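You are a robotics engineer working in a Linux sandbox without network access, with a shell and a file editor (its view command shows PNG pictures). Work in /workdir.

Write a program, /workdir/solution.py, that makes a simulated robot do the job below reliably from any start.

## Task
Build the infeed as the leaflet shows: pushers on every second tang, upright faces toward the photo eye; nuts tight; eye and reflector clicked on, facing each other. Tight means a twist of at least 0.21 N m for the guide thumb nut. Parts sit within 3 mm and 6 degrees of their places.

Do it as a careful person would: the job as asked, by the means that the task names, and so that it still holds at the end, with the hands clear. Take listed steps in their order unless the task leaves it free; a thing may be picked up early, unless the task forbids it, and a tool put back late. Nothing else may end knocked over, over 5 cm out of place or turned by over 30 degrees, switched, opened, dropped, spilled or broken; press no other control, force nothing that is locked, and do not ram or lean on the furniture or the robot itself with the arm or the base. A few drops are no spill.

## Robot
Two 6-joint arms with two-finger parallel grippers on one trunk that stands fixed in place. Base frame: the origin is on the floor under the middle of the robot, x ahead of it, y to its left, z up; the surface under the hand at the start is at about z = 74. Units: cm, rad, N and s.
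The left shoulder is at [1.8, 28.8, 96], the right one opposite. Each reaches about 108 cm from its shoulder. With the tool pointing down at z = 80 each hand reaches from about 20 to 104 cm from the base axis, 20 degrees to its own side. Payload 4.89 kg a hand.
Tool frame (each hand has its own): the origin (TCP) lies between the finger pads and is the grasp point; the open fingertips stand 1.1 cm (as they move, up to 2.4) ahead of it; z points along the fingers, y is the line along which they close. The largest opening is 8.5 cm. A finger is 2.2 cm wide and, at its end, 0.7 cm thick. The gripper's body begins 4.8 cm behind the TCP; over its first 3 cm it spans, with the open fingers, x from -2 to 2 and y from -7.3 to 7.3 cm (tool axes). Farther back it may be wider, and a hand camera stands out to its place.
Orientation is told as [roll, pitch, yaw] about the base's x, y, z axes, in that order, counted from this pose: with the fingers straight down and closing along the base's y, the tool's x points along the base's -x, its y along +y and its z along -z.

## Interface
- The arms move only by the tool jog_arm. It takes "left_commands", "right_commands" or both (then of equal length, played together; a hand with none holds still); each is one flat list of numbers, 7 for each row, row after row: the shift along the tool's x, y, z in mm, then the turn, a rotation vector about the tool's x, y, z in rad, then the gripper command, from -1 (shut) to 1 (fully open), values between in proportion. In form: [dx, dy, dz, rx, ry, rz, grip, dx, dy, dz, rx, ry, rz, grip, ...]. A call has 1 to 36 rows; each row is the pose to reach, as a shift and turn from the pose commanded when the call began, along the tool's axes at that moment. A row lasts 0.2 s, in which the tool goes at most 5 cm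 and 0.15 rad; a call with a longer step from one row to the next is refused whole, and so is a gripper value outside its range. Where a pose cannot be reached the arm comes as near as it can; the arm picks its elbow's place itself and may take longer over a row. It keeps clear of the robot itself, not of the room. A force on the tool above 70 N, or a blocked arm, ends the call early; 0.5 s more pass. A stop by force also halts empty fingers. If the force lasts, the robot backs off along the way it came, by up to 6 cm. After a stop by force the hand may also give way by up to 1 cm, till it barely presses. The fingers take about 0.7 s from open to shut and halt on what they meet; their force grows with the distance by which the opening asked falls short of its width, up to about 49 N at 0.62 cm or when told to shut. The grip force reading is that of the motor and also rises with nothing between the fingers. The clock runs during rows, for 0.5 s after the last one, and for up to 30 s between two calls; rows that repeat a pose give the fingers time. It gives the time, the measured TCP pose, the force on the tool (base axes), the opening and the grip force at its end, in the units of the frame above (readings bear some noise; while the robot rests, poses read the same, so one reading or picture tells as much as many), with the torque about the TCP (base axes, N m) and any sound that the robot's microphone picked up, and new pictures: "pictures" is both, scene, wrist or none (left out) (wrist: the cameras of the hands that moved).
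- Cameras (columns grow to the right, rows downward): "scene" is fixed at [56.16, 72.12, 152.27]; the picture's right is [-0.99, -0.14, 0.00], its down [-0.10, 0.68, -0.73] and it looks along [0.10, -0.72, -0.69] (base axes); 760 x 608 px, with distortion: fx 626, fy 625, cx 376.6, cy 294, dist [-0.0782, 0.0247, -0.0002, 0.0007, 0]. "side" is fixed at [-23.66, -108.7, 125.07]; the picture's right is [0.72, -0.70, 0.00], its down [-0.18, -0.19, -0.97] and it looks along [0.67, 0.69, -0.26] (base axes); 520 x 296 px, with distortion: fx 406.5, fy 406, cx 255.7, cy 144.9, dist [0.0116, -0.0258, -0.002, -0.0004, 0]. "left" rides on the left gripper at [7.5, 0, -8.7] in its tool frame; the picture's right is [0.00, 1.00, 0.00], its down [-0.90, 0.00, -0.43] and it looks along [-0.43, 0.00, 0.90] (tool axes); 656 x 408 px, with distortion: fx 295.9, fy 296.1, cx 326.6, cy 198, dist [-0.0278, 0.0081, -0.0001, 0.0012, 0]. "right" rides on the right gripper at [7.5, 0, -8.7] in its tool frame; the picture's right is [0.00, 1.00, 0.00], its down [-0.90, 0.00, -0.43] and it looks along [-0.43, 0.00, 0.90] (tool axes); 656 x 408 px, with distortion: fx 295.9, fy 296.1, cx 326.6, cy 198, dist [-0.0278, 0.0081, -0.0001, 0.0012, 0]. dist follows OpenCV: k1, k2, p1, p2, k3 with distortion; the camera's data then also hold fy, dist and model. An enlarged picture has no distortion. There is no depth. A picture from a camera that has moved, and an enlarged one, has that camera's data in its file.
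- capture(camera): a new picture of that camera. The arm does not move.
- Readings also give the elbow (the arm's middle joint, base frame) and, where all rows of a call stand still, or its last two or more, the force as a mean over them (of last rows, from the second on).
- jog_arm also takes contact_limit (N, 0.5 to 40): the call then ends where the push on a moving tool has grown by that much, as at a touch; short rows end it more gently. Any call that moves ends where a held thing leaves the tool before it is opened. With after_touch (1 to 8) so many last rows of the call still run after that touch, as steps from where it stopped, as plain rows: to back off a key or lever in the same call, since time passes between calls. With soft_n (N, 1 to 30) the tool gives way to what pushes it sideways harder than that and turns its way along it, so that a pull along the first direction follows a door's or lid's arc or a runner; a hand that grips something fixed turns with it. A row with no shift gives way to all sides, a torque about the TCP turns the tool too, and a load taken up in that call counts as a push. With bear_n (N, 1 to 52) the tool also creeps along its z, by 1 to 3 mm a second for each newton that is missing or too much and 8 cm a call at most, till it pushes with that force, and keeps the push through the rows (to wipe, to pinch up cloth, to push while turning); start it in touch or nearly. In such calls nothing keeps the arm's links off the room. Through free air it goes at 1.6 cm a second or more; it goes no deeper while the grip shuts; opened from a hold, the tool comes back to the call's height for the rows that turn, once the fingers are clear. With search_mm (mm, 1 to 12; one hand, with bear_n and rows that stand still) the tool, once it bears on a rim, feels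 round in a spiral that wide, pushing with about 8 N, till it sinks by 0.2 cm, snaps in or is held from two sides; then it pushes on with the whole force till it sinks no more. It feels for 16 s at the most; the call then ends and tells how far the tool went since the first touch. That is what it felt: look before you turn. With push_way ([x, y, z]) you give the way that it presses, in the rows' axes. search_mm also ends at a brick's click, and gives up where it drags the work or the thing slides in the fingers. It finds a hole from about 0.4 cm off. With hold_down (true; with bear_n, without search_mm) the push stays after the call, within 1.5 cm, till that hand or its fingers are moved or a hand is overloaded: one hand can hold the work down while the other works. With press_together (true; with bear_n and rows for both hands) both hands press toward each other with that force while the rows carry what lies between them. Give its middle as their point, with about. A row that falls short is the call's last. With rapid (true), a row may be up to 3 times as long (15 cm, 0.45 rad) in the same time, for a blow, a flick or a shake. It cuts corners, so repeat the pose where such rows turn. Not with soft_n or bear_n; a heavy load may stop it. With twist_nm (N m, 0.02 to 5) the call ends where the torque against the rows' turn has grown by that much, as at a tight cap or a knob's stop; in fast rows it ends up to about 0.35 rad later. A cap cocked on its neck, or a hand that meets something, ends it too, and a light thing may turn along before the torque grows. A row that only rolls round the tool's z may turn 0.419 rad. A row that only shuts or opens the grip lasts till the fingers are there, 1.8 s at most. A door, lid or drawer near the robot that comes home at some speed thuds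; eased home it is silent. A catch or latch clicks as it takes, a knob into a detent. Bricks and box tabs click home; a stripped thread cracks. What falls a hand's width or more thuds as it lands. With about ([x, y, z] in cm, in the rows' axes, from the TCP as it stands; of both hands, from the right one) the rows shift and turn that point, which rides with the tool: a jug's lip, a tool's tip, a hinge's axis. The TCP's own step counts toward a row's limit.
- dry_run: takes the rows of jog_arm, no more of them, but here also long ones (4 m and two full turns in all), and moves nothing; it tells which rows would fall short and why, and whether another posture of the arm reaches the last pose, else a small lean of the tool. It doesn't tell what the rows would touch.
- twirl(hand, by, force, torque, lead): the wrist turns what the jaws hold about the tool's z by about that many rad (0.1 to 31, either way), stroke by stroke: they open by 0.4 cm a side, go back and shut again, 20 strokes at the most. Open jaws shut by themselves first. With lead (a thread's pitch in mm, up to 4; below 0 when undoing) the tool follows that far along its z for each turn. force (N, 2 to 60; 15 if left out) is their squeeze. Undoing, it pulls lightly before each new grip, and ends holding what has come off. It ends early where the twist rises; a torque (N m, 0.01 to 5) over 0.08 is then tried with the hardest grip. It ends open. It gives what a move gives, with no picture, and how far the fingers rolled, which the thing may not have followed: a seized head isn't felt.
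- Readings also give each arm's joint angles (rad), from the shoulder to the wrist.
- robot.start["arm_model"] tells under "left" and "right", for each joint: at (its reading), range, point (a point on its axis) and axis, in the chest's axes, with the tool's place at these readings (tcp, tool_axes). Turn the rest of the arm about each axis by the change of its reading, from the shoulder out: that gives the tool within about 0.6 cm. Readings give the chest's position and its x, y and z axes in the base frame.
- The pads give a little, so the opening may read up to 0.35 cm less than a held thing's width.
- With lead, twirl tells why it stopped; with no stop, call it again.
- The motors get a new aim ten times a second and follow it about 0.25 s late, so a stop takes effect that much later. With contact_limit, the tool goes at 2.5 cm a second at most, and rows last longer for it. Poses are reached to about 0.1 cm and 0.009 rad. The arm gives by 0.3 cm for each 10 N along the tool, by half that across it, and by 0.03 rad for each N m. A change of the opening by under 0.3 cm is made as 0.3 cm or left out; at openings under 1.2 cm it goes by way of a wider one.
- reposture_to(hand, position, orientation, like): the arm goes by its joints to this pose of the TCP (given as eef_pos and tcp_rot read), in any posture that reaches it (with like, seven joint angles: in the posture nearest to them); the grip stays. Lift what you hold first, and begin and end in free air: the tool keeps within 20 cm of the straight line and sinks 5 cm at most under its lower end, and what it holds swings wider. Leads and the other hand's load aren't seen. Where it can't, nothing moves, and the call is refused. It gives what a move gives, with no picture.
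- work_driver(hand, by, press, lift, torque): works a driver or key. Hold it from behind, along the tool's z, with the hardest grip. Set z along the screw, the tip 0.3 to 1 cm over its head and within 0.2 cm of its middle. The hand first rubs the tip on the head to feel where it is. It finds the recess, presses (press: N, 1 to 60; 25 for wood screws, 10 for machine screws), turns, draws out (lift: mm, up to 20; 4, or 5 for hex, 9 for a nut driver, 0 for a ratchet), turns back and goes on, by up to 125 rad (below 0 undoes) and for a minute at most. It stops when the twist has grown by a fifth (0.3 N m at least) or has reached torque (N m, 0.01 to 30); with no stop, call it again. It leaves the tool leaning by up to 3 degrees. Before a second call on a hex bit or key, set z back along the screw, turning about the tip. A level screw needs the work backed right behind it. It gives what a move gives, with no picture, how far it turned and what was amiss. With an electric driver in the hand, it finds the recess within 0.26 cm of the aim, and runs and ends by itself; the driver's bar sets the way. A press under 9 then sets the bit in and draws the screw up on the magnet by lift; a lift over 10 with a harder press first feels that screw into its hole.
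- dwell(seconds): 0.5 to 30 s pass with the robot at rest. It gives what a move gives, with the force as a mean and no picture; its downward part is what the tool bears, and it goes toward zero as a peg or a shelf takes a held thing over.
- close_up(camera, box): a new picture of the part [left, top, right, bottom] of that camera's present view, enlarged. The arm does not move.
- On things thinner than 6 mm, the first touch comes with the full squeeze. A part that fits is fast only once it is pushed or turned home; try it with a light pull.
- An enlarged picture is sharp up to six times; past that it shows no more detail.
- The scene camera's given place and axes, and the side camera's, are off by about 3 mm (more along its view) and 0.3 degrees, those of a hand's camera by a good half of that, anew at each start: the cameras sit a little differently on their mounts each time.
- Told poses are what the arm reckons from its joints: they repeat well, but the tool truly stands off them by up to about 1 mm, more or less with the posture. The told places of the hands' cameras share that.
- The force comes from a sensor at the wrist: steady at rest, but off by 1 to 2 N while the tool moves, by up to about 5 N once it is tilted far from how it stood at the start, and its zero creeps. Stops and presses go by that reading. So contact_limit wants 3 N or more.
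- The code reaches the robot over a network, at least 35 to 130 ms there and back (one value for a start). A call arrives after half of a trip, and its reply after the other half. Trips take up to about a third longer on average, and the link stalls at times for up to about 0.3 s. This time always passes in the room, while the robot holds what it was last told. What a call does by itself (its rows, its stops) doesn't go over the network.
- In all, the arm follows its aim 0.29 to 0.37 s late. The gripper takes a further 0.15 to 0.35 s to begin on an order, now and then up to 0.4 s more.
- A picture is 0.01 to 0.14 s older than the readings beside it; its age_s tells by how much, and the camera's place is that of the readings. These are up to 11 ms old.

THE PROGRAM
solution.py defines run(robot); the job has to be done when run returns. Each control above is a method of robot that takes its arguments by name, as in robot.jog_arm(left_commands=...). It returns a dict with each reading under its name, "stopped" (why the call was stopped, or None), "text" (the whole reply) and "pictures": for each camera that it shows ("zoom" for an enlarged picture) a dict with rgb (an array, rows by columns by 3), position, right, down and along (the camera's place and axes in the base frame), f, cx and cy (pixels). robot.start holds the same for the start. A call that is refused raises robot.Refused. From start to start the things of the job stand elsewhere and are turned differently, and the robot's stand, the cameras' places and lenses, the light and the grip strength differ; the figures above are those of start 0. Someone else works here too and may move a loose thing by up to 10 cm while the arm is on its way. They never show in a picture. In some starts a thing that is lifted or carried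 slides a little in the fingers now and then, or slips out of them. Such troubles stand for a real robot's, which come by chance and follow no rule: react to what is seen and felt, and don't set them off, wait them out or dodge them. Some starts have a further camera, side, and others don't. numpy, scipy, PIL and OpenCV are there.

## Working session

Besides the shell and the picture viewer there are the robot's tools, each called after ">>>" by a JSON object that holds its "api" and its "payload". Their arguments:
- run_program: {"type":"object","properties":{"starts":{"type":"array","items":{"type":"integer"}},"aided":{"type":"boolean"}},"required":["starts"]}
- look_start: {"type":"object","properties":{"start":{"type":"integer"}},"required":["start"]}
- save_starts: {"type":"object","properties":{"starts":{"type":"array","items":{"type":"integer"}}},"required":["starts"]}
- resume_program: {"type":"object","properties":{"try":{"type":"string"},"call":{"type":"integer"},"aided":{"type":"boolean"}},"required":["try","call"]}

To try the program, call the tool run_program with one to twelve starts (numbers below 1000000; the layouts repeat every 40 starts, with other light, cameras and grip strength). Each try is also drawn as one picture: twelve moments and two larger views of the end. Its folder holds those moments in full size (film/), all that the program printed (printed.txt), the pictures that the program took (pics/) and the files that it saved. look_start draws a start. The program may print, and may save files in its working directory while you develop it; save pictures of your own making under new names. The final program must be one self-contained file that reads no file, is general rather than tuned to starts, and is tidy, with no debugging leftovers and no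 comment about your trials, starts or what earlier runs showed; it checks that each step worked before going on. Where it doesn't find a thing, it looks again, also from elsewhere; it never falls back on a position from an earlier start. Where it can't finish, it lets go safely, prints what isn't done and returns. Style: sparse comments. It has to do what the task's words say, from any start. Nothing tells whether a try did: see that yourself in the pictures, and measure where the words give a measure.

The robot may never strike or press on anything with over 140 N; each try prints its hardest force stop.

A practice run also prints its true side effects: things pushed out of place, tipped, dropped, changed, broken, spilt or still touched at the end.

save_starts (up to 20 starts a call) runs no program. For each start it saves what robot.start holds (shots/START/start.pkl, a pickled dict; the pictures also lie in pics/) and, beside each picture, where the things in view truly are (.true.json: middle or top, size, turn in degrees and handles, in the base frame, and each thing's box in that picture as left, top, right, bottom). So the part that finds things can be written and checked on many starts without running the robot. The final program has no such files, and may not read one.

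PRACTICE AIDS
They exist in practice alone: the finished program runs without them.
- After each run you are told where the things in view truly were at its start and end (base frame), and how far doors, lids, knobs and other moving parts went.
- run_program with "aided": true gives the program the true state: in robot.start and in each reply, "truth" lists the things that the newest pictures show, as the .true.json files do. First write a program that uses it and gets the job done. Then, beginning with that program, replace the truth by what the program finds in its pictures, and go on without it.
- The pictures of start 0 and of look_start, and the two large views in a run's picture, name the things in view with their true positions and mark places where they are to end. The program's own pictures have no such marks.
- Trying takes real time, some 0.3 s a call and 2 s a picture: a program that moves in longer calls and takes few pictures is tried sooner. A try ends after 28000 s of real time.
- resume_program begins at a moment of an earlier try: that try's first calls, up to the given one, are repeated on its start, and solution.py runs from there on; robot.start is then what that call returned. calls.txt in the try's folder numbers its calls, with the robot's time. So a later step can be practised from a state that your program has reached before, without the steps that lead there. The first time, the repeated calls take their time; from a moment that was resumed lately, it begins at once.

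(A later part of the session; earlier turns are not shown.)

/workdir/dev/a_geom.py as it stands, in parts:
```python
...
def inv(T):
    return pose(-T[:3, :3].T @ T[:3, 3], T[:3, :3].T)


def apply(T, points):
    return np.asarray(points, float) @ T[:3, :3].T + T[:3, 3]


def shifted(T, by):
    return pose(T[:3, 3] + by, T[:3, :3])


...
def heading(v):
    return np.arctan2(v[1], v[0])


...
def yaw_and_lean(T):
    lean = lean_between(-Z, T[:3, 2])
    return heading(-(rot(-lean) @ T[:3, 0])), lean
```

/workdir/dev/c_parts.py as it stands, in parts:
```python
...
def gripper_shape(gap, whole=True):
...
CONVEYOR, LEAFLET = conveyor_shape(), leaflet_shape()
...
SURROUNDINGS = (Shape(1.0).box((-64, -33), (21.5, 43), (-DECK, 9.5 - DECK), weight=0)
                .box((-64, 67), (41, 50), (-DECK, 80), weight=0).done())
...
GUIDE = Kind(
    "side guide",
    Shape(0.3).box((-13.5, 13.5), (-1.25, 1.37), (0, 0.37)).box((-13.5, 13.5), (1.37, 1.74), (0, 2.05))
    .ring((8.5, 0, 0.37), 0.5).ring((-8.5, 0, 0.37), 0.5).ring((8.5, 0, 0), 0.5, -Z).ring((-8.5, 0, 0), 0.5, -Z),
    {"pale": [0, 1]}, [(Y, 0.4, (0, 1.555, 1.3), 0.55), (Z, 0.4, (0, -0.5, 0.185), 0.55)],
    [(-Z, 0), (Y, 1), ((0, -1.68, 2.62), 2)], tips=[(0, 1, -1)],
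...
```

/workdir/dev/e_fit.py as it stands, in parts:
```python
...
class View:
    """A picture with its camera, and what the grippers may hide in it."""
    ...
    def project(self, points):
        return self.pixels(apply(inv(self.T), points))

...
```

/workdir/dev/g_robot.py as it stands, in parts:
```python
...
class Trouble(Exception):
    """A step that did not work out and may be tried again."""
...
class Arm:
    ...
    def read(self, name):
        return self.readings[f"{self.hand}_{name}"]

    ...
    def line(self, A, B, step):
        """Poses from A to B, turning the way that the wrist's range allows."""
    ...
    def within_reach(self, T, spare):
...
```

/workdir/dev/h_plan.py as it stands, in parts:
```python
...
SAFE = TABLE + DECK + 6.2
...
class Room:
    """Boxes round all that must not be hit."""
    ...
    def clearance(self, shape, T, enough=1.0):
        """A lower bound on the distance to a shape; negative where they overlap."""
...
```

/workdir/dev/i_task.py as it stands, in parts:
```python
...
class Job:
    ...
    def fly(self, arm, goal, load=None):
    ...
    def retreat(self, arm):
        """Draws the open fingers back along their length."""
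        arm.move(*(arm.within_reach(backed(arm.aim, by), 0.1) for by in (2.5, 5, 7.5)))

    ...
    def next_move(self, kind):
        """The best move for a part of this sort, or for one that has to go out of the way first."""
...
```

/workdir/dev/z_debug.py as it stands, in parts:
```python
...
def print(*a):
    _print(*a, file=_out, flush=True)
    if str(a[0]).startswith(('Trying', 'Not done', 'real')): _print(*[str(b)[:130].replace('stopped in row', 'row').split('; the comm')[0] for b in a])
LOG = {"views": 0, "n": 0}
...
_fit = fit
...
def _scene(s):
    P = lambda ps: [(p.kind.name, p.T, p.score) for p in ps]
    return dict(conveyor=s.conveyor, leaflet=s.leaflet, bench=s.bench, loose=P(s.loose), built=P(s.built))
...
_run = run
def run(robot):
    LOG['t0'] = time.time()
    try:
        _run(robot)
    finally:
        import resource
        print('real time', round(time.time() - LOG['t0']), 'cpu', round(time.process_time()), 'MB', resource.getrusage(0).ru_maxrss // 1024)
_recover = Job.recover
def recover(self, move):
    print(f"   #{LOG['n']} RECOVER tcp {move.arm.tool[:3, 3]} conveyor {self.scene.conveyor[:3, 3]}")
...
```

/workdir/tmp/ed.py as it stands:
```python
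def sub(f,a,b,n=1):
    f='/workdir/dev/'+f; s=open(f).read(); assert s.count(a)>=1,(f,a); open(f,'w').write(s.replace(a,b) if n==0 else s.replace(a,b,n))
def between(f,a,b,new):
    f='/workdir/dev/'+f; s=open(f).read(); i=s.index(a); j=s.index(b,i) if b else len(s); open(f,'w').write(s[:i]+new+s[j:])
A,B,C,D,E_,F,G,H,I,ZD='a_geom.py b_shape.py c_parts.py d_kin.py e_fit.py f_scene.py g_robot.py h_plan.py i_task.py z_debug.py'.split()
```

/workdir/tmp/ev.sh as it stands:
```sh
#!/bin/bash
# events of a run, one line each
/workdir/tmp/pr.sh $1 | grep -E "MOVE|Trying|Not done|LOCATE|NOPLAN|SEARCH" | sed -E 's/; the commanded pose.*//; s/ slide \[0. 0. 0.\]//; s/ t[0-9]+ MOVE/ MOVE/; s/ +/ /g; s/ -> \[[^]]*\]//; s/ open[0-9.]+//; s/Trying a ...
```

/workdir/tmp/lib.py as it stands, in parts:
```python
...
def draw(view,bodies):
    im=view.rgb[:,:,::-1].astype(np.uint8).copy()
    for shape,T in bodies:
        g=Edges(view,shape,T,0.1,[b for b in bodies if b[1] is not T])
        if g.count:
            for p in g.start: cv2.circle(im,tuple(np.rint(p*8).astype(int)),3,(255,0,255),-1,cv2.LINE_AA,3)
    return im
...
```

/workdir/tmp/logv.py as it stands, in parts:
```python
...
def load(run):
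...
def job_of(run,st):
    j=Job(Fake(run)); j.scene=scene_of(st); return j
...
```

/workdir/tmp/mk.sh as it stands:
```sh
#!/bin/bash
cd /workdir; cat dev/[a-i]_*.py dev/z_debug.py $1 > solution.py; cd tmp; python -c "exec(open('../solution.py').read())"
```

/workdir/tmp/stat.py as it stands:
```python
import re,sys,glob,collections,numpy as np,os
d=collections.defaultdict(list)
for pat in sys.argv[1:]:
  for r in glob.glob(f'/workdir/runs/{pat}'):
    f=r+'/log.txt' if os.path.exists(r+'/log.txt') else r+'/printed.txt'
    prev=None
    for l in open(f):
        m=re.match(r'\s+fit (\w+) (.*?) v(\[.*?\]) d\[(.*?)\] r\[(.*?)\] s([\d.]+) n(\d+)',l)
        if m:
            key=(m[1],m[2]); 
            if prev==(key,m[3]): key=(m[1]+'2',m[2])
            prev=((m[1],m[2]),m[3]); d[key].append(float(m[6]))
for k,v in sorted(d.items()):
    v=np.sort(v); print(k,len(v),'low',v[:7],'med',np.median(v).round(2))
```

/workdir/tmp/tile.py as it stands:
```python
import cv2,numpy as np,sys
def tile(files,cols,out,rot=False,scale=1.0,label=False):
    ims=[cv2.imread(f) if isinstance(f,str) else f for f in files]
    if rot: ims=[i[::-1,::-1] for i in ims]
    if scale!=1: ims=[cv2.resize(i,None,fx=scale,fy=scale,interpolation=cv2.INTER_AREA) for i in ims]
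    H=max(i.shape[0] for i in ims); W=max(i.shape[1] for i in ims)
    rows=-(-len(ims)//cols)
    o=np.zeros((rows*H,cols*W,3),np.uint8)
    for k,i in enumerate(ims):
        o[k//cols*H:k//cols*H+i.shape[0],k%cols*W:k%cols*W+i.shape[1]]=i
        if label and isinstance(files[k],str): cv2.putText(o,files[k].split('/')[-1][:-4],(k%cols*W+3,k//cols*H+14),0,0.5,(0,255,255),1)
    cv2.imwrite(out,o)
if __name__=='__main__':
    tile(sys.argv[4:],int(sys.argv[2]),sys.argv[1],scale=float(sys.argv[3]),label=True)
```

View /workdir/tmp/a.png

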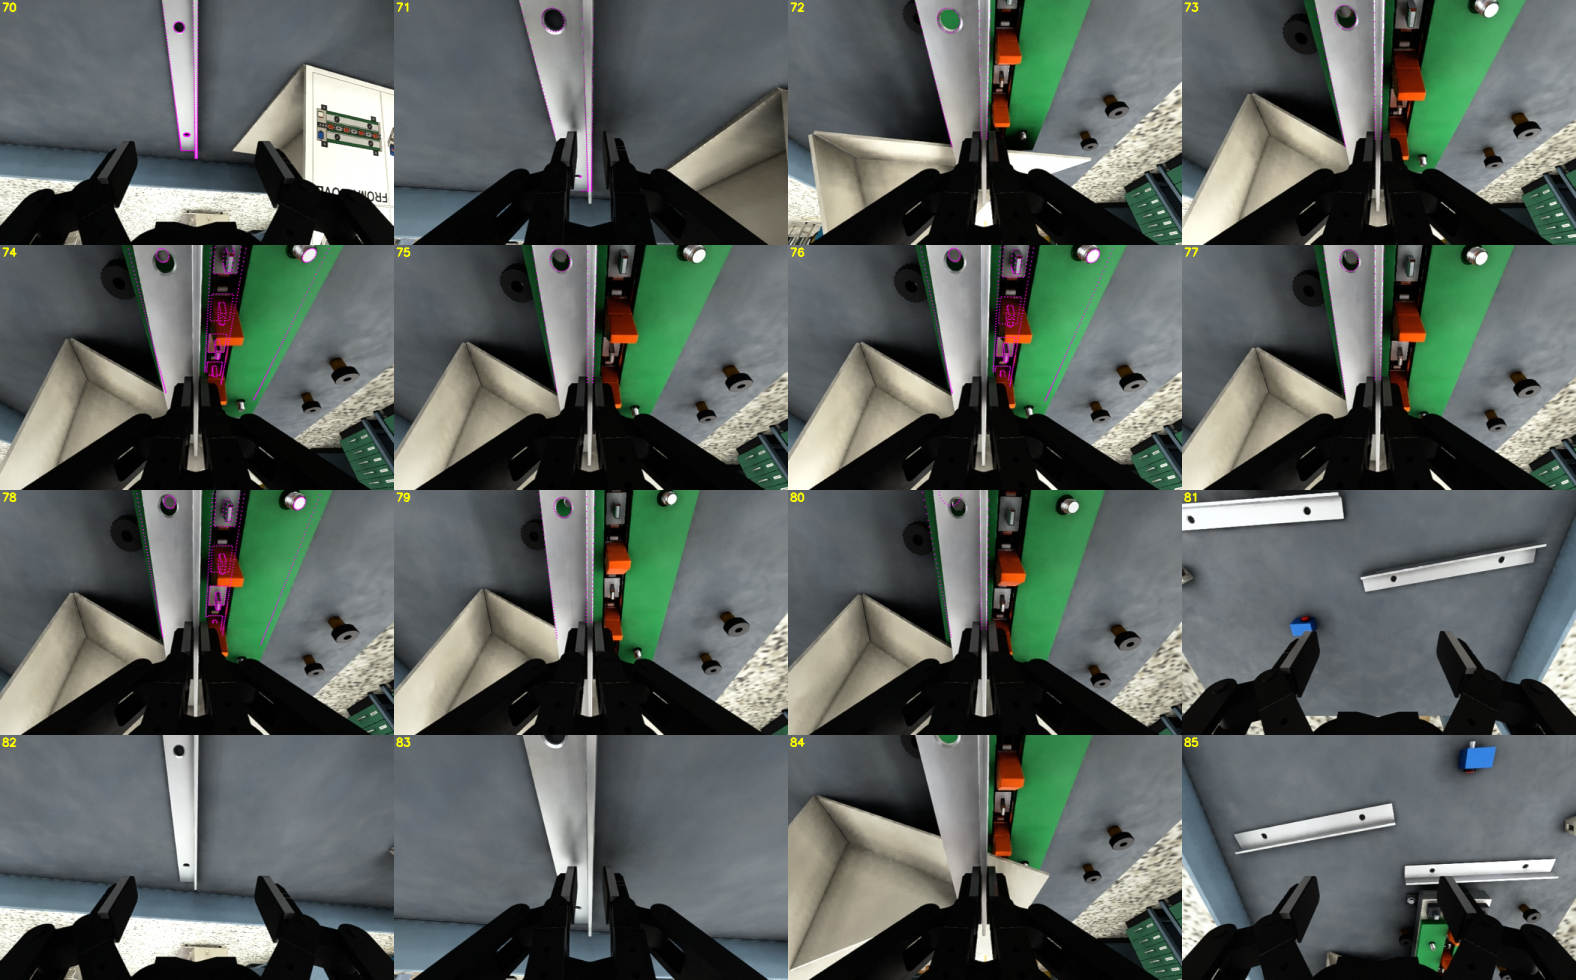

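```bash
cd /workdir && cat tmp/lib.py | head -40; cat > tmp/t13.py <<'EOF'
__name__='m'
exec(open('/workdir/tmp/logv.py').read())
run='017_start59'
vs,L=load(run); st=L['states'][164]; j=job_of(run,st); s=j.scene
print('leaflet',s.leaflet[:3,3],np.degrees(heading(s.leaflet[:,0])))
for a,aim in zip(j.arms,st['aim']): a.aim=a.tool=aim
m=j.next_move(GUIDE); arm=m.arm; print(arm.hand,m.part.middle,m.place.T[:3,3])
arm.aim=shifted(m.pick.tools[m.index],3*Z); arm.opening=0; arm.readings[arm.hand+'_finger_gap']=0.4
tall=Room([(LEAFLET,s.leaflet)])
def move(*goals,step=4,**k):
    path=[arm.aim]
    for g in goals:
        seg=arm.line(path[-1],g,0.5)
        print(g[:3,3],np.degrees(yaw_and_lean(g)[0]).round(),'min clear load %.2f grip %.2f'%(min(tall.clearance(GUIDE.shape,T@inv(m.grasp),5) for T in seg),min(tall.clearance(gripper_shape(0.4),T,5) for T in seg)))
        path+=seg
arm.move=move
j.fly(arm,m.place.held@m.grasp,(GUIDE.shape,inv(m.grasp)))
im=[draw(vs[i],[(LEAFLET,s.leaflet)]) for i in (70,71,69,66)]
tile(im,2,'/workdir/tmp/a.png',scale=1)
EOF
cd tmp && python t13.py
```

```text
import glob,pickle,sys,time,json,os
sys.path.insert(0,'/workdir/tmp')
exec(''.join(open(f).read() for f in sorted(glob.glob('/workdir/dev/[a-i]_*.py'))))
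from tile import tile
np.set_printoptions(precision=2,suppress=True,linewidth=170)
def draw(view,bodies):
    im=view.rgb[:,:,::-1].astype(np.uint8).copy()
    for shape,T in bodies:
        g=Edges(view,shape,T,0.1,[b for b in bodies if b[1] is not T])
        if g.count:
            for p in g.start: cv2.circle(im,tuple(np.rint(p*8).astype(int)),3,(255,0,255),-1,cv2.LINE_AA,3)
    return im
NAMES={'chain pusher':PUSHER,'wear strip':STRIP,'side guide':GUIDE,'guide thumb nut':NUT,'photo eye':EYE,'reflector':REFLECTOR}
def compare(scene,things):
    out=[]; used=set()
    for t in things:
        k=NAMES.get(t['name'])
        if not k: continue
        c=[p for p in scene.loose if p.kind is k and np.linalg.norm(p.middle[:2]-t['centre'][:2])<1.5]
        if not c: out.append(f"MISS {k.name} {t['centre'][:2]}"); continue
        p=c[0]; used.add(id(p)); e=np.linalg.norm(p.middle-t['centre'])
        ax=p.T[:3,0] if k not in (EYE,REFLECTOR) else (p.T[:3,0] if k is EYE else p.T[:3,1])
        a=np.degrees(heading(ax))-t['yaw']+(90 if k is EYE else 0)
        m={PUSHER:360,GUIDE:360,STRIP:180,NUT:1e-9}.get(k,180); a=(a+m/2)%m-m/2
        if e>0.7 or abs(a)>10 or (k not in(EYE,REFLECTOR) and p.T[2,2]<.99): out.append(f"BAD {k.name} {t['centre'][:2]} e{e:.1f} a{a:.0f} s{p.score:.2f} up{p.T[2,2]:.1f}")
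    out+=[f'EXTRA {p.kind.name} {p.middle[:2].round(0)} s{p.score:.2f}' for p in scene.loose if id(p) not in used]
    return out
def unpack(d,corr=None):
    v=View.__new__(View); v.__dict__.update(d); v.rgb=d['rgb'].astype(np.float32)
    v.blockers=[(gripper_shape(8.5,False),T) if isinstance(T,np.ndarray) else (gripper_shape(T[0],False),T[1]) for T in d['blockers']]
    if corr is not None: v.T=v.told@corr
    return v
def survey(st,run='009'):
    d=pickle.load(open(f'/workdir/runs/{run}_start{st}/data.pkl','rb'))
    views=[unpack(p,d['cal'][h][1]) for h in HANDS for p in d['survey'][h]]
    near=[unpack(l[0],d['cal'][h][1]) for h in HANDS for l in d['cal'][h][0]]
    return views,near,d['cal']['left'][2]
leaflet [107.83  14.53  74.  ] -95.39381773994957
right [103.48 -17.82  75.03] [82.5  11.63 79.59]
[102.38 -16.69  82.77] 10.0 min clear load 5.00 grip 4.70
[102.38 -16.69  85.27] 10.0 min clear load 5.00 grip 4.70
[102.38 -16.69  87.77] 10.0 min clear load 5.00 grip 4.70
[102.38 -16.69  88.87] 10.0 min clear load 5.00 grip 5.00
[100.85 -14.73  89.21] 16.0 min clear load 5.00 grip 5.00
[ 99.32 -12.77  89.51] 22.0 min clear load 4.00 grip 4.83
[ 97.79 -10.81  89.77] 27.0 min clear load 0.91 grip 4.68
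[88.56 -8.85 89.98] 33.0 min clear load -2.35 grip 5.00
[89.12 -6.89 90.13] 39.0 min clear load 0.96 grip 5.00
[90.39 -4.93 90.22] 45.0 min clear load 1.03 grip 5.00
[91.66 -2.97 90.25] 50.0 min clear load 0.93 grip 5.00
[90.13 -1.01 90.24] 56.0 min clear load 1.41 grip 5.00
[88.6   0.95 90.16] 62.0 min clear load 3.86 grip 5.00
[87.07  2.91 90.02] 67.0 min clear load 5.00 grip 5.00
[85.54  4.87 89.81] 73.0 min clear load 5.00 grip 5.00
[84.01  6.83 89.55] 79.0 min clear load 5.00 grip 5.00
[82.48  8.79 89.24] 84.0 min clear load 5.00 grip 5.00
[80.95 10.75 88.87] 90.0 min clear load 5.00 grip 5.00
```

View /workdir/tmp/a.png

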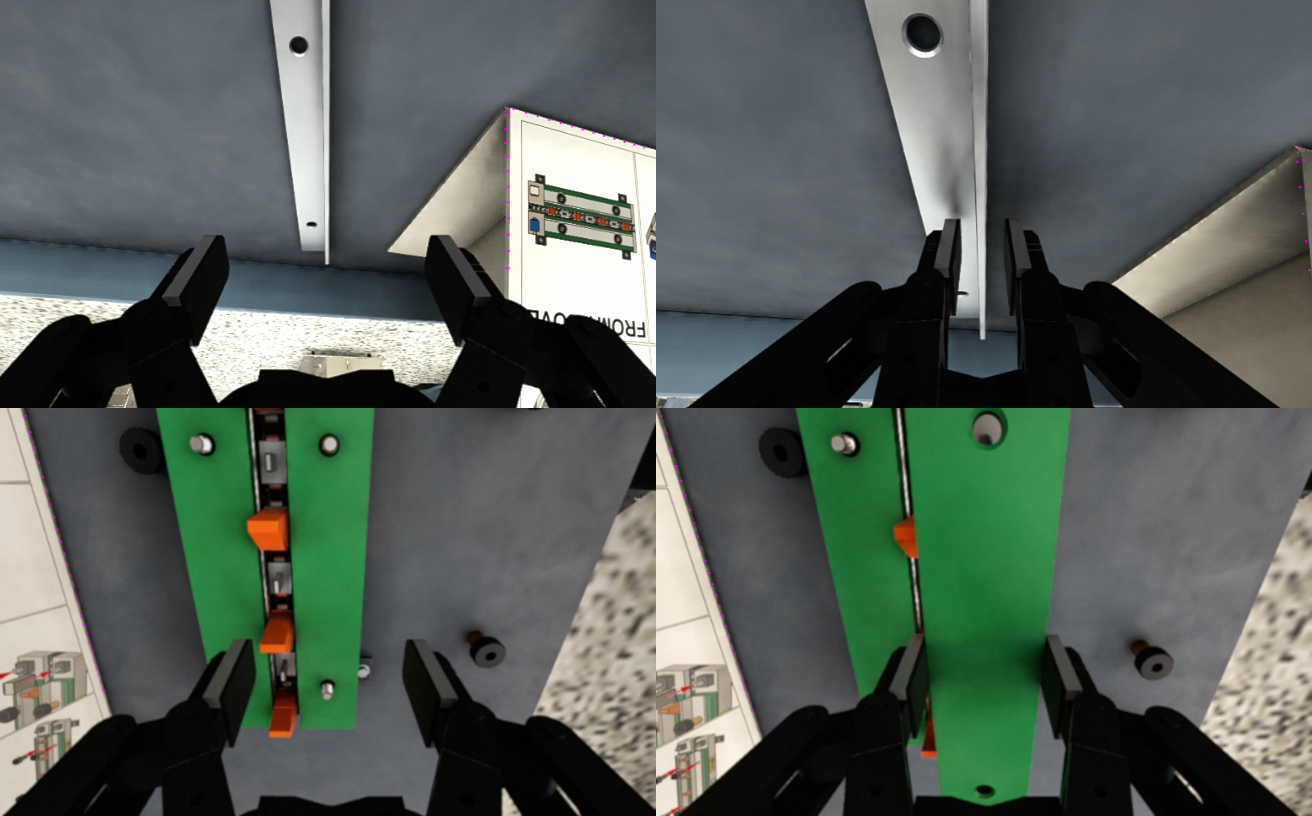

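```bash
cd /workdir && cat > tmp/e1.py <<'EOF'
exec(open('/workdir/tmp/ed.py').read())
between(I,'    def fly(self','    def retreat(','''    def fly(self, arm, goal, load=None):
        """Rises over all that lies on the bench and goes to the goal, round the front of the leaflet if need be."""
        scene = self.scene
        bodies = [(gripper_shape(round(max(arm.gap, arm.opening), 1)), np.eye(4))] + ([load] if load else [])
        level = max([SAFE] + [apply(part.T, part.kind.shape.corners)[:, 2].max() + 1.5 for part in scene.loose])
        known = scene.leaflet is not None
        tall = known and Room([(LEAFLET, scene.leaflet), (SURROUNDINGS, scene.conveyor)])
        ahead = scene.leaflet[:3, 1] if known else X

        def raised(T, back=0.0):
            lowest = min(apply(T @ H, shape.corners)[:, 2].min() for shape, H in bodies) - 1.0 * bool(load)
            return arm.within_reach(shifted(T, Z * max(level - lowest, 0) - back * ahead), 0.3)

        def room(T):
            return min(tall.clearance(shape, T @ H, 3.0) for shape, H in bodies) if known else 3.0

        def clear(T):
            return next((U for U in (raised(T, back) for back in np.arange(0, 30, 0.7)) if room(U) > 0.9), raised(T))

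        ends = corners = [clear(arm.aim), clear(goal)]
        depths = [T[:3, 3] @ ahead for T in ends]
        for limit in max(depths) - np.arange(0, 50, 2.0):
            corners = [raised(T, max(depth - limit, 0)) for T, depth in zip(ends, depths)]
            if all(room(raised(T)) > 2.5 for T in [corners[0], *arm.line(*corners, 1.5)]):
                break
        else:
            raise Trouble(f"the {arm.hand} arm has no way past the leaflet")
        path = [arm.within_reach(shifted(arm.aim, up * Z), 0.1) for up in np.arange(2.5, ends[0][2, 3] - arm.aim[2, 3], 2.5)]
        for A, B in zip([ends[0], *corners], [*corners, ends[1]]):
            if np.abs(A - B).max() > 0.01:
                path += [A, *map(raised, arm.line(A, B, 4.2))]
        stopped = arm.move(*path, ends[1], step=4.8)
        if stopped:
            raise Trouble(f"the {arm.hand} arm was stopped on its way: {stopped}")

''')
EOF
python tmp/e1.py; cd tmp; python t13.py; cat t6.py
```

```text
leaflet [107.83  14.53  74.  ] -95.39381773994957
right [103.48 -17.82  75.03] [82.5  11.63 79.59]
[102.38 -16.69  82.77] 10.0 min clear load 5.00 grip 4.70
[102.38 -16.69  85.27] 10.0 min clear load 5.00 grip 4.70
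[102.38 -16.69  87.77] 10.0 min clear load 5.00 grip 4.70
[102.38 -16.69  88.87] 10.0 min clear load 5.00 grip 5.00
[ 98.4  -16.31  88.87] 10.0 min clear load 5.00 grip 5.00
[ 94.41 -15.94  88.87] 10.0 min clear load 5.00 grip 5.00
[ 90.43 -15.56  88.87] 10.0 min clear load 5.00 grip 5.00
[ 86.45 -15.19  88.87] 10.0 min clear load 5.00 grip 5.00
[ 86.45 -15.19  88.87] 10.0 min clear load 5.00 grip 5.00
[ 86.06 -13.33  89.21] 16.0 min clear load 3.52 grip 5.00
[ 85.66 -11.48  89.51] 22.0 min clear load 3.25 grip 5.00
[85.27 -9.63 89.77] 27.0 min clear load 2.91 grip 5.00
[84.88 -7.77 89.98] 33.0 min clear load 3.40 grip 5.00
[84.48 -5.92 90.13] 39.0 min clear load 4.48 grip 5.00
[84.09 -4.07 90.22] 45.0 min clear load 5.00 grip 5.00
[83.7  -2.22 90.25] 50.0 min clear load 5.00 grip 5.00
[83.31 -0.36 90.24] 56.0 min clear load 5.00 grip 5.00
[82.91  1.49 90.16] 62.0 min clear load 5.00 grip 5.00
[82.52  3.34 90.02] 67.0 min clear load 5.00 grip 5.00
[82.13  5.19 89.81] 73.0 min clear load 5.00 grip 5.00
[81.73  7.05 89.55] 79.0 min clear load 5.00 grip 5.00
[81.34  8.9  89.24] 84.0 min clear load 5.00 grip 5.00
[80.95 10.75 88.87] 90.0 min clear load 5.00 grip 5.00
[80.95 10.75 88.87] 90.0 min clear load 5.00 grip 5.00
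# replays the logged locate calls that followed a drop
import sys; A=sys.argv[1:]; __name__='m'
exec(open('/workdir/tmp/logv.py').read()); cv2.setNumThreads(1)
ims=[]
for s in A[0].split(','):
    run='014_start'+s; vs,L=load(run); txt=open(f'/workdir/runs/{run}/log.txt').read()
    firsts=[(m[1],int(m[2])) for m in re.finditer(r'(?:INJECTED|held thing left)(?:.*\n)*?.*SEARCH (.*) from view (\d+)',txt)]
    for name,v in dict.fromkeys(firsts):
        ls=[l for l in L['locates'] if l[0][0]==v and l[1]==name]; line=f'{s}:{v} {name[-6:]}'
        if len(A)>1 and f'{s}:{v}' not in A[1:]: continue
        for ids,_,pixels,st,new in ls:
            sc=scene_of(st); kind=KN[name]; views=[vs[i] for i in ids]; before=list(sc.loose); t=time.time()
            sc.locate(views,kind,pixels); got=[p for p in sc.loose if p not in before]
            line+=f" | {'had' if new else 'none'}->"+(f"{got[0].middle.round(1)} {(-got[0].T[2,:3]).round(1)+0} {got[0].score:.2f}" if got else 'none')
            if len(A)>1: ims+=[draw(views[i],[p.body for p in got]) for i in (1,2)]
            if got: break
        print(re.sub(' +',' ',line),flush=True)
if ims: tile(ims,4,'/workdir/tmp/a.png',scale=0.6)
```

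```bash
cd /workdir && cat > tmp/e1.py <<'EOF'
exec(open('/workdir/tmp/ed.py').read())
sub(ZD,"""        _run(robot)
    finally:""","""        _run(robot)
        s = LOG['job'].scene
        if s.leaflet is not None:
            a, b = (_fit([View(p['pictures']['scene'])], LEAFLET, s.leaflet, (0.8, 0.8, 0, 0, 0, 0.03)) for p in (robot.start, robot.capture(camera='scene')))
            print('real leaflet moved', np.abs(apply(a[0] - b[0], LEAFLET.corners)).max().round(2), 'scores %.2f %.2f' % (a[1], b[1]))
    finally:""")
sub(ZD,"_recover = Job.recover","""_build = Job.build
def build(self):
    LOG['job'] = self; _build(self)
Job.build = build
_recover = Job.recover""")
EOF
python tmp/e1.py; tmp/mk.sh
```

```text
(no output)
```

>>> {"api": "run_program", "payload": {"starts": [99,75,76,77,78,63]}}

```text
start 99: the program ran to its end; ended at 1374 s after 385 calls; force stops 0; side effects: none; picture: runs/018_start99/film.png
truly, at the start (base frame, cm): chain pusher middle [60.9, 33.5, 76.3], turned 109.0 degrees; chain pusher middle [67.6, 9.6, 76.3], turned 56.0 degrees; chain pusher middle [57.2, 12.8, 76.3], turned 10.0 degrees; chain pusher middle [54.4, 1.5, 76.3], turned -143.0 degrees; wear strip middle [77.7, 31.9, 74.6], turned -4.0 degrees; side guide middle [74.2, -9.8, 75.0], turned 3.0 degrees; wear strip middle [82.4, 53.2, 74.6], turned -67.0 degrees; side guide middle [103.4, -17.7, 75.0], turned 10.0 degrees; guide thumb nut middle [61.3, 19.0, 75.6], turned -50.0 degrees; guide thumb nut middle [62.5, -0.6, 75.6], turned -138.0 degrees; guide thumb nut middle [61.1, 28.4, 75.6], turned -89.0 degrees; guide thumb nut middle [87.8, 3.4, 75.6], turned -24.0 degrees; photo eye middle [79.3, -27.9, 75.2], turned 5.0 degrees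; reflector middle [59.8, -18.7, 75.1], turned -66.0 degrees
truly, at the end (base frame, cm): chain pusher middle [79.0, 15.4, 80.5], turned -90.0 degrees; chain pusher middle [79.0, 7.9, 80.5], turned -90.0 degrees; chain pusher middle [79.0, 0.3, 80.5], turned -90.0 degrees; chain pusher middle [79.0, 23.1, 80.5], turned -90.0 degrees; wear strip middle [75.5, 11.7, 79.1], turned 90.0 degrees; side guide middle [75.8, 11.7, 80.7], turned -90.0 degrees; wear strip middle [82.5, 11.7, 79.1], turned -90.0 degrees; side guide middle [82.2, 11.7, 80.7], turned 90.0 degrees; guide thumb nut middle [82.5, 20.2, 81.7], turned -49.0 degrees; guide thumb nut middle [82.5, 3.2, 81.7], turned 135.0 degrees; guide thumb nut middle [75.5, 20.2, 81.7], turned -174.0 degrees; guide thumb nut middle [75.5, 3.2, 81.7], turned -21.0 degrees; photo eye middle [83.2, -4.5, 81.5], turned -90.0 degrees; reflector middle [75.2, -4.5, 81.5], turned -90.0 degrees
real leaflet moved 0.1 scores 0.46 0.45
real time 1216 cpu 42 MB 475

start 75: the program ran to its end; ended at 1360 s after 414 calls; force stops 0; side effects: none; picture: runs/018_start75/film.png
truly, at the start (base frame, cm): chain pusher middle [62.6, 14.1, 76.3], turned -88.0 degrees; chain pusher middle [56.9, 17.0, 76.3], turned 27.0 degrees; chain pusher middle [50.5, 2.5, 76.3], turned 168.0 degrees; chain pusher middle [53.9, 9.8, 76.3], turned -171.0 degrees; wear strip middle [75.6, 25.1, 74.6], turned 10.0 degrees; side guide middle [65.2, -21.7, 75.0], turned -13.0 degrees; wear strip middle [77.0, 44.7, 74.6], turned 142.0 degrees; side guide middle [86.3, -32.5, 75.0], turned 177.0 degrees; guide thumb nut middle [61.9, 1.7, 75.6], turned -49.0 degrees; guide thumb nut middle [87.5, 11.0, 75.6], turned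 -24.0 degrees; guide thumb nut middle [69.6, -29.5, 75.6], turned -94.0 degrees; guide thumb nut middle [56.4, -4.5, 75.6], turned 141.0 degrees; photo eye middle [76.8, -38.2, 75.2], turned -19.0 degrees; reflector middle [98.3, -13.7, 75.1], turned 62.0 degrees; leaflet middle [102.3, 15.3, 87.3], turned -89.0 degrees
truly, at the end (base frame, cm): chain pusher middle [74.0, 10.5, 80.5], turned -90.0 degrees; chain pusher middle [74.0, -4.8, 80.5], turned -90.0 degrees; chain pusher middle [74.0, 2.9, 80.5], turned -90.0 degrees; chain pusher middle [74.0, 18.1, 80.5], turned -90.0 degrees; wear strip middle [70.5, 6.6, 79.1], turned -90.0 degrees; side guide middle [70.8, 6.6, 80.7], turned -90.0 degrees; wear strip middle [77.5, 6.7, 79.1], turned 90.0 degrees; side guide middle [77.3, 6.6, 80.7], turned 90.0 degrees; guide thumb nut middle [70.5, -1.8, 81.7], turned 96.0 degrees; guide thumb nut middle [77.5, -1.8, 81.7], turned -21.0 degrees; guide thumb nut middle [70.5, 15.2, 81.7], turned 173.0 degrees; guide thumb nut middle [77.5, 15.2, 81.7], turned -123.0 degrees; photo eye middle [78.2, -9.5, 81.5], turned -90.0 degrees; reflector middle [70.2, -9.5, 81.5], turned -90.0 degrees
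Trying again: the thumb nut is not between the fingers
real leaflet moved 0.66 scores 0.49 0.46
real time 1199 cpu 46 MB 641

start 76: the program ran to its end; ended at 1380 s after 402 calls; force stops 0; side effects: none; picture: runs/018_start76/film.png
truly, at the start (base frame, cm): chain pusher middle [52.5, 32.2, 76.3], turned 169.0 degrees; chain pusher middle [52.0, 14.2, 76.3], turned 171.0 degrees; chain pusher middle [64.7, 15.1, 76.3], turned -101.0 degrees; chain pusher middle [65.6, 9.1, 76.3], turned -175.0 degrees; wear strip middle [72.7, 35.6, 74.6], turned -4.0 degrees; side guide middle [62.9, -5.4, 75.0], turned 3.0 degrees; wear strip middle [74.5, 48.5, 74.6], turned 160.0 degrees; side guide middle [73.2, -12.1, 75.0], turned 0.0 degrees; guide thumb nut middle [61.4, 3.4, 75.6], turned 23.0 degrees; guide thumb nut middle [59.9, 10.7, 75.6], turned 101.0 degrees; guide thumb nut middle [64.1, -23.4, 75.6], turned -123.0 degrees; guide thumb nut middle [60.2, -17.9, 75.6], turned -103.0 degrees; photo eye middle [89.6, -20.3, 75.2], turned -41.0 degrees; reflector middle [85.0, -3.7, 75.1], turned 180.0 degrees
truly, at the end (base frame, cm): chain pusher middle [74.0, 12.9, 80.5], turned -90.0 degrees; chain pusher middle [74.0, 5.3, 80.5], turned -90.0 degrees; chain pusher middle [74.0, 20.5, 80.5], turned -90.0 degrees; chain pusher middle [74.0, 28.1, 80.5], turned -90.0 degrees; wear strip middle [70.5, 16.7, 79.1], turned 90.0 degrees; side guide middle [70.8, 16.6, 80.7], turned -90.0 degrees; wear strip middle [77.5, 16.6, 79.1], turned 90.0 degrees; side guide middle [77.2, 16.7, 80.7], turned 90.0 degrees; guide thumb nut middle [77.5, 25.2, 81.7], turned 29.0 degrees; guide thumb nut middle [70.5, 25.2, 81.7], turned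 104.0 degrees; guide thumb nut middle [70.5, 8.2, 81.7], turned -127.0 degrees; guide thumb nut middle [77.5, 8.2, 81.7], turned 169.0 degrees; photo eye middle [78.2, 0.5, 81.5], turned -90.0 degrees; reflector middle [70.2, 0.5, 81.5], turned -90.0 degrees
real leaflet moved 0.63 scores 0.48 0.54
real time 1222 cpu 44 MB 476

start 77: the program ran to its end; ended at 1249 s after 366 calls; force stops 0; side effects: none; picture: runs/018_start77/film.png
truly, at the start (base frame, cm): chain pusher middle [65.0, 18.5, 76.3], turned 143.0 degrees; chain pusher middle [55.5, -1.3, 76.3], turned 70.0 degrees; chain pusher middle [64.6, -2.7, 76.3], turned -161.0 degrees; chain pusher middle [67.4, -18.3, 76.3], turned -65.0 degrees; wear strip middle [77.2, 8.8, 74.6], turned -13.0 degrees; side guide middle [67.8, -28.4, 75.0], turned 0.0 degrees; wear strip middle [71.3, 27.6, 74.6], turned 3.0 degrees; side guide middle [69.7, -40.0, 75.0], turned 5.0 degrees; guide thumb nut middle [61.9, -48.4, 75.6], turned 138.0 degrees; guide thumb nut middle [61.3, -8.9, 75.6], turned -15.0 degrees; guide thumb nut middle [90.2, -10.2, 75.6], turned -41.0 degrees; guide thumb nut middle [90.9, -36.2, 75.6], turned -93.0 degrees; photo eye middle [88.0, -30.4, 75.2], turned -134.0 degrees; reflector middle [81.3, -53.0, 75.1], turned -153.0 degrees
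truly, at the end (base frame, cm): chain pusher middle [79.0, -19.8, 80.5], turned -90.0 degrees; chain pusher middle [79.0, -4.5, 80.5], turned -90.0 degrees; chain pusher middle [79.0, -12.2, 80.5], turned -90.0 degrees; chain pusher middle [79.0, 3.1, 80.5], turned -90.0 degrees; wear strip middle [82.5, -8.3, 79.1], turned 90.0 degrees; side guide middle [75.8, -8.4, 80.7], turned -90.0 degrees; wear strip middle [75.5, -8.3, 79.1], turned -90.0 degrees; side guide middle [82.3, -8.4, 80.7], turned 90.0 degrees; guide thumb nut middle [75.5, 0.2, 81.7], turned 140.0 degrees; guide thumb nut middle [75.5, -16.8, 81.7], turned -13.0 degrees; guide thumb nut middle [82.5, 0.2, 81.7], turned -44.0 degrees; guide thumb nut middle [82.5, -16.8, 81.7], turned -178.0 degrees; photo eye middle [83.2, -24.5, 81.5], turned -90.0 degrees; reflector middle [75.2, -24.5, 81.5], turned -90.0 degrees
real leaflet moved 0.78 scores 0.41 0.60
real time 1093 cpu 36 MB 478

start 78: the program ran to its end; ended at 1325 s after 368 calls; force stops 0; side effects: none; picture: runs/018_start78/film.png
truly, at the start (base frame, cm): chain pusher middle [59.3, 41.5, 76.3], turned -178.0 degrees; chain pusher middle [64.5, 28.7, 76.3], turned -155.0 degrees; chain pusher middle [71.3, 20.5, 76.3], turned 83.0 degrees; chain pusher middle [64.7, 17.1, 76.3], turned 46.0 degrees; wear strip middle [75.8, 37.9, 74.6], turned 3.0 degrees; side guide middle [67.5, -7.5, 75.0], turned 1.0 degrees; wear strip middle [69.7, 51.4, 74.6], turned -158.0 degrees; side guide middle [79.2, -36.0, 75.0], turned 1.0 degrees; guide thumb nut middle [80.0, -16.9, 75.6], turned 141.0 degrees; guide thumb nut middle [58.0, 23.3, 75.6], turned -103.0 degrees; guide thumb nut middle [60.7, 11.9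, 75.6], turned -72.0 degrees; guide thumb nut middle [57.0, -14.6, 75.6], turned 93.0 degrees; photo eye middle [92.1, -17.8, 75.2], turned -150.0 degrees; reflector middle [69.6, -15.2, 75.1], turned 152.0 degrees
truly, at the end (base frame, cm): chain pusher middle [79.0, 20.5, 80.5], turned -90.0 degrees; chain pusher middle [79.0, 5.2, 80.5], turned -90.0 degrees; chain pusher middle [79.0, 28.1, 80.5], turned -91.0 degrees; chain pusher middle [79.0, 12.9, 80.5], turned -90.0 degrees; wear strip middle [75.5, 16.7, 79.1], turned -90.0 degrees; side guide middle [82.2, 16.6, 80.7], turned 90.0 degrees; wear strip middle [82.5, 16.6, 79.1], turned -90.0 degrees; side guide middle [75.7, 16.7, 80.7], turned -90.0 degrees; guide thumb nut middle [75.5, 25.2, 81.7], turned 55.0 degrees; guide thumb nut middle [75.5, 8.2, 81.7], turned 170.0 degrees; guide thumb nut middle [82.5, 25.2, 81.7], turned -163.0 degrees; guide thumb nut middle [82.5, 8.2, 81.7], turned 5.0 degrees; photo eye middle [83.2, 0.5, 81.5], turned -90.0 degrees; reflector middle [75.2, 0.5, 81.5], turned -90.0 degrees
real leaflet moved 0.01 scores 0.62 0.62
real time 1197 cpu 34 MB 428

start 63: the program ran to its end; ended at 1448 s after 456 calls; force stops 0; side effects: none; picture: runs/018_start63/film.png
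truly, at the start (base frame, cm): chain pusher middle [86.3, 54.8, 76.3], turned -60.0 degrees; chain pusher middle [80.0, 29.2, 76.3], turned 45.0 degrees; chain pusher middle [75.9, 17.8, 76.3], turned -100.0 degrees; chain pusher middle [67.9, 7.6, 76.3], turned 179.0 degrees; wear strip middle [77.6, 35.2, 74.6], turned -2.0 degrees; side guide middle [84.6, -9.3, 75.0], turned -170.0 degrees; wear strip middle [79.7, 43.9, 74.6], turned -3.0 degrees; side guide middle [88.3, -22.0, 75.0], turned 5.0 degrees; guide thumb nut middle [70.8, 20.8, 75.6], turned 151.0 degrees; guide thumb nut middle [65.4, 18.3, 75.6], turned 77.0 degrees; guide thumb nut middle [81.8, -29.3, 75.6], turned 146.0 degrees; guide thumb nut middle [65.1, 26.6, 75.6], turned 163.0 degrees; photo eye middle [71.8, -34.5, 75.2], turned 116.0 degrees; reflector middle [66.9, 1.8, 75.1], turned -85.0 degrees
truly, at the end (base frame, cm): chain pusher middle [84.0, 23.1, 80.5], turned -90.0 degrees; chain pusher middle [84.0, 0.3, 80.5], turned -90.0 degrees; chain pusher middle [84.0, 7.9, 80.5], turned -90.0 degrees; chain pusher middle [84.0, 15.5, 80.5], turned -90.0 degrees; wear strip middle [80.5, 11.7, 79.1], turned 90.0 degrees; side guide middle [87.3, 11.6, 80.7], turned 90.0 degrees; wear strip middle [87.5, 11.7, 79.1], turned -90.0 degrees; side guide middle [80.8, 11.7, 80.7], turned -90.0 degrees; guide thumb nut middle [80.5, 20.2, 81.7], turned -118.0 degrees; guide thumb nut middle [87.5, 20.2, 81.7], turned 83.0 degrees; guide thumb nut middle [87.5, 3.2, 81.7], turned 58.0 degrees; guide thumb nut middle [80.5, 3.2, 81.7], turned 162.0 degrees; photo eye middle [88.2, -4.5, 81.5], turned -90.0 degrees; reflector middle [80.2, -4.5, 81.5], turned -90.0 degrees
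Trying again: the left arm was stopped on its way: row 11 (left hand): the held thing left the tool
Trying again: the left arm was stopped on its way: row 4 (left hand): the held thing left the tool
real leaflet moved 0.08 scores 0.47 0.51
real time 1268 cpu 57 MB 534
```

```bash
cd /workdir; ls runs/018_start75/film runs/018_start75/pics | head -40; ls runs/018_start75/pics | tail -4; cat runs/018_start75/pics/*scene.json | head -30
```

```text
runs/018_start75/film:
00_0s.png
01_40s.png
02_72s.png
03_119s.png
04_169s.png
05_213s.png
06_302s.png
07_387s.png
08_726s.png
09_1151s.png
10_1281s.png
11_1360s.png

runs/018_start75/pics:
000_left.json
000_left.png
000_right.json
000_right.png
000_scene.json
000_scene.png
000_side.json
000_side.png
004_left.json
004_left.png
006_left.json
006_left.png
009_left.json
009_left.png
013_right.json
013_right.png
015_right.json
015_right.png
018_right.json
018_right.png
020_right.json
020_right.png
021_zoom.json
021_zoom.png
022_zoom.json
463_zoom.json
463_zoom.png
465_scene.json
465_scene.png
{"position": [8.14, -90.74, 170.43], "right": [0.8141, -0.5808, 0.0], "down": [-0.3643, -0.5106, -0.7789], "along": [0.4524, 0.634, -0.6272], "f": 764.9, "cx": 376.6, "cy": 294.0, "fy": 763.8, "dist": [-0.0782, 0.0247, -0.0002, 0.0007, 0], "model": "radial", "age_s": 0.117}{"position": [8.14, -90.74, 170.43], "right": [0.8141, -0.5808, 0.0], "down": [-0.3643, -0.5106, -0.7789], "along": [0.4524, 0.634, -0.6272], "f": 764.9, "cx": 376.6, "cy": 294.0, "fy": 763.8, "dist": [-0.0782, 0.0247, -0.0002, 0.0007, 0], "model": "radial", "age_s": 0.129}
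```

```bash
cd /workdir && cat > tmp/leafchk.py <<'EOF'
import sys; A=sys.argv[1:]; __name__='m'
exec(open('/workdir/tmp/logv.py').read())
for d in sorted(sum((glob.glob(f'/workdir/runs/{a}') for a in A),[])):
    run=os.path.basename(d); ps=sorted(glob.glob(d+'/pics/*_scene.png'))
    if len(ps)<2: continue
    vs,L=load(run); st=next(iter(L['states'].values()))
    pic=json.load(open(ps[0][:-3]+'json')); a,b=(cv2.imread(p,0) for p in (ps[0],ps[-1])); pic['rgb']=cv2.imread(ps[0]); v=View(pic)
    m=np.zeros_like(a); cv2.fillConvexPoly(m,cv2.convexHull(v.project(apply(st['leaflet'],LEAFLET.solids[0])).astype(np.int32)),255); m=cv2.erode(m,np.ones((7,7)))
    p=cv2.goodFeaturesToTrack(a,150,0.02,4,mask=m); q,ok,err=cv2.calcOpticalFlowPyrLK(a,b,p,None,winSize=(11,11),maxLevel=2)
    s=np.linalg.norm(q-p,axis=2)[:,0]; print(run,'n',len(s),'shift px 25/50%%: %.2f %.2f'%tuple(np.percentile(s,[25,50])))
EOF
python tmp/leafchk.py '018*'; python - <<'EOF'
exec(open('/workdir/tmp/ed.py').read())
between(ZD,"        s = LOG['job'].scene","    finally:","        robot.capture(camera='scene')\n")
between(ZD,"_build = Job.build","_recover = Job.recover","")
EOF
tmp/mk.sh; tmp/ev.sh 018_start63 | grep -A4 '!' ; python tmp/stat.py '01[78]*' | tail -40
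```

```text
018_start63 n 150 shift px 25/50%: 0.02 0.03
018_start75 n 150 shift px 25/50%: 0.04 0.10
018_start76 n 150 shift px 25/50%: 0.01 0.02
018_start77 n 150 shift px 25/50%: 0.02 0.04
018_start78 n 95 shift px 25/50%: 0.04 0.09
018_start99 n 72 shift px 25/50%: 0.04 0.13
  ! the left arm was stopped on its way: stopped in row 11 (left hand): the held thing left the tool
 #76 SEARCH pusher from view 35
 #85 LOCATE pusher v[35, 36, 37, 38] 2s [86.51 38.51 74.79] down [-0. -1. -0.] s1.05
#85 MOVE pusher left [67.95 7.56 76.28] s1.24 final w1.6 lean 0,0 cost 0.0
#104 MOVE pusher left [80.04 29.11 76.28] s0.99 final w1.6 lean 0,0 cost 0.6
--
  ! the left arm was stopped on its way: stopped in row 4 (left hand): the held thing left the tool
 #253 SEARCH side guide from view 97
 #263 LOCATE side guide v[97, 98, 99, 100] 2s [84.66 -9.14 75.03] down [-0. -0. -1.] s1.08
#263 MOVE side guide left [84.66 -9.14 75.03] s1.08 final w0.4 lean 13,13 cost 2.9
#283 MOVE thumb nut left [65.01 26.46 75.6 ] s1.11 final w2.8 lean 0,0 cost 0.0
('check_place', 'photo eye') 11 low [0.77 0.77 0.77 0.78 0.79 0.8  0.83] med 0.8
('check_place', 'pusher') 48 low [0.8  0.8  0.83 0.84 0.84 0.84 0.84] med 0.87
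('check_place', 'reflector') 11 low [0.87 0.88 0.89 0.89 0.89 0.9  0.9 ] med 0.9
('check_place', 'side guide') 23 low [0.71 0.75 0.76 0.77 0.77 0.78 0.78] med 0.82
('check_place', 'thumb nut') 44 low [0.64 0.66 0.66 0.68 0.71 0.71 0.71] med 0.77
('check_place', 'wear strip') 24 low [0.76 0.78 0.79 0.79 0.8  0.82 0.82] med 0.86
('check_place2', 'photo eye') 11 low [0.77 0.77 0.77 0.79 0.8  0.8  0.81] med 0.8
('check_place2', 'pusher') 48 low [0.8  0.8  0.83 0.84 0.84 0.84 0.85] med 0.87
('check_place2', 'reflector') 11 low [0.86 0.88 0.88 0.88 0.88 0.89 0.9 ] med 0.89
('check_place2', 'side guide') 23 low [0.73 0.74 0.75 0.77 0.77 0.78 0.78] med 0.81
('check_place2', 'thumb nut') 44 low [0.64 0.68 0.68 0.7  0.7  0.7  0.71] med 0.77
('check_place2', 'wear strip') 24 low [0.76 0.8  0.8  0.81 0.82 0.83 0.84] med 0.88
('inspect', 'photo eye') 25 low [0.64 0.66 0.67 0.68 0.68 0.71 0.71] med 0.76
('inspect', 'pusher') 52 low [0.62 0.73 0.75 0.76 0.76 0.76 0.77] med 0.82
('inspect', 'reflector') 27 low [0.8  0.81 0.83 0.84 0.85 0.85 0.85] med 0.87
('inspect', 'side guide') 46 low [0.52 0.77 0.79 0.79 0.79 0.8  0.8 ] med 0.84
('inspect', 'thumb nut') 48 low [0.59 0.64 0.67 0.67 0.69 0.69 0.7 ] med 0.76
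('inspect', 'wear strip') 29 low [0.64 0.67 0.68 0.68 0.68 0.69 0.69] med 0.74
('seen_conveyor', 'conveyor') 327 low [0.56 0.57 0.6  0.6  0.61 0.63 0.64] med 0.78
('sight_in_hand', 'photo eye') 22 low [0.71 0.72 0.72 0.72 0.72 0.73 0.73] med 0.74
('sight_in_hand', 'pusher') 97 low [0.62 0.66 0.68 0.68 0.69 0.69 0.7 ] med 0.79
('sight_in_hand', 'reflector') 22 low [0.84 0.85 0.86 0.86 0.86 0.86 0.87] med 0.88
('sight_in_hand', 'side guide') 69 low [0.37 0.39 0.44 0.46 0.68 0.69 0.69] med 0.79
('sight_in_hand', 'thumb nut') 88 low [0.6  0.6  0.61 0.62 0.62 0.63 0.63] med 0.75
('sight_in_hand', 'wear strip') 49 low [0.51 0.54 0.57 0.64 0.65 0.67 0.7 ] med 0.77
('sight_in_hand2', 'pusher') 7 low [0.74 0.75 0.76 0.77 0.88 0.89 0.92] med 0.77
('sight_in_hand2', 'side guide') 69 low [0.55 0.72 0.72 0.73 0.74 0.75 0.75] med 0.81
('sight_in_hand2', 'thumb nut') 17 low [0.6  0.62 0.62 0.64 0.64 0.66 0.66] med 0.67
('sight_in_hand2', 'wear strip') 49 low [0.67 0.69 0.7  0.71 0.74 0.74 0.75] med 0.82
('take', 'photo eye') 24 low [0.7  0.73 0.74 0.75 0.76 0.77 0.79] med 0.82
('take', 'pusher') 52 low [0.75 0.77 0.78 0.8  0.8  0.8  0.81] med 0.84
('take', 'reflector') 27 low [0.73 0.75 0.77 0.77 0.78 0.82 0.82] med 0.87
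('take', 'side guide') 45 low [0.69 0.73 0.74 0.74 0.74 0.74 0.74] med 0.79
('take', 'thumb nut') 48 low [0.02 0.09 0.73 0.73 0.77 0.77 0.78] med 0.83
('take', 'wear strip') 29 low [0.78 0.78 0.79 0.79 0.8  0.8  0.81] med 0.84
```

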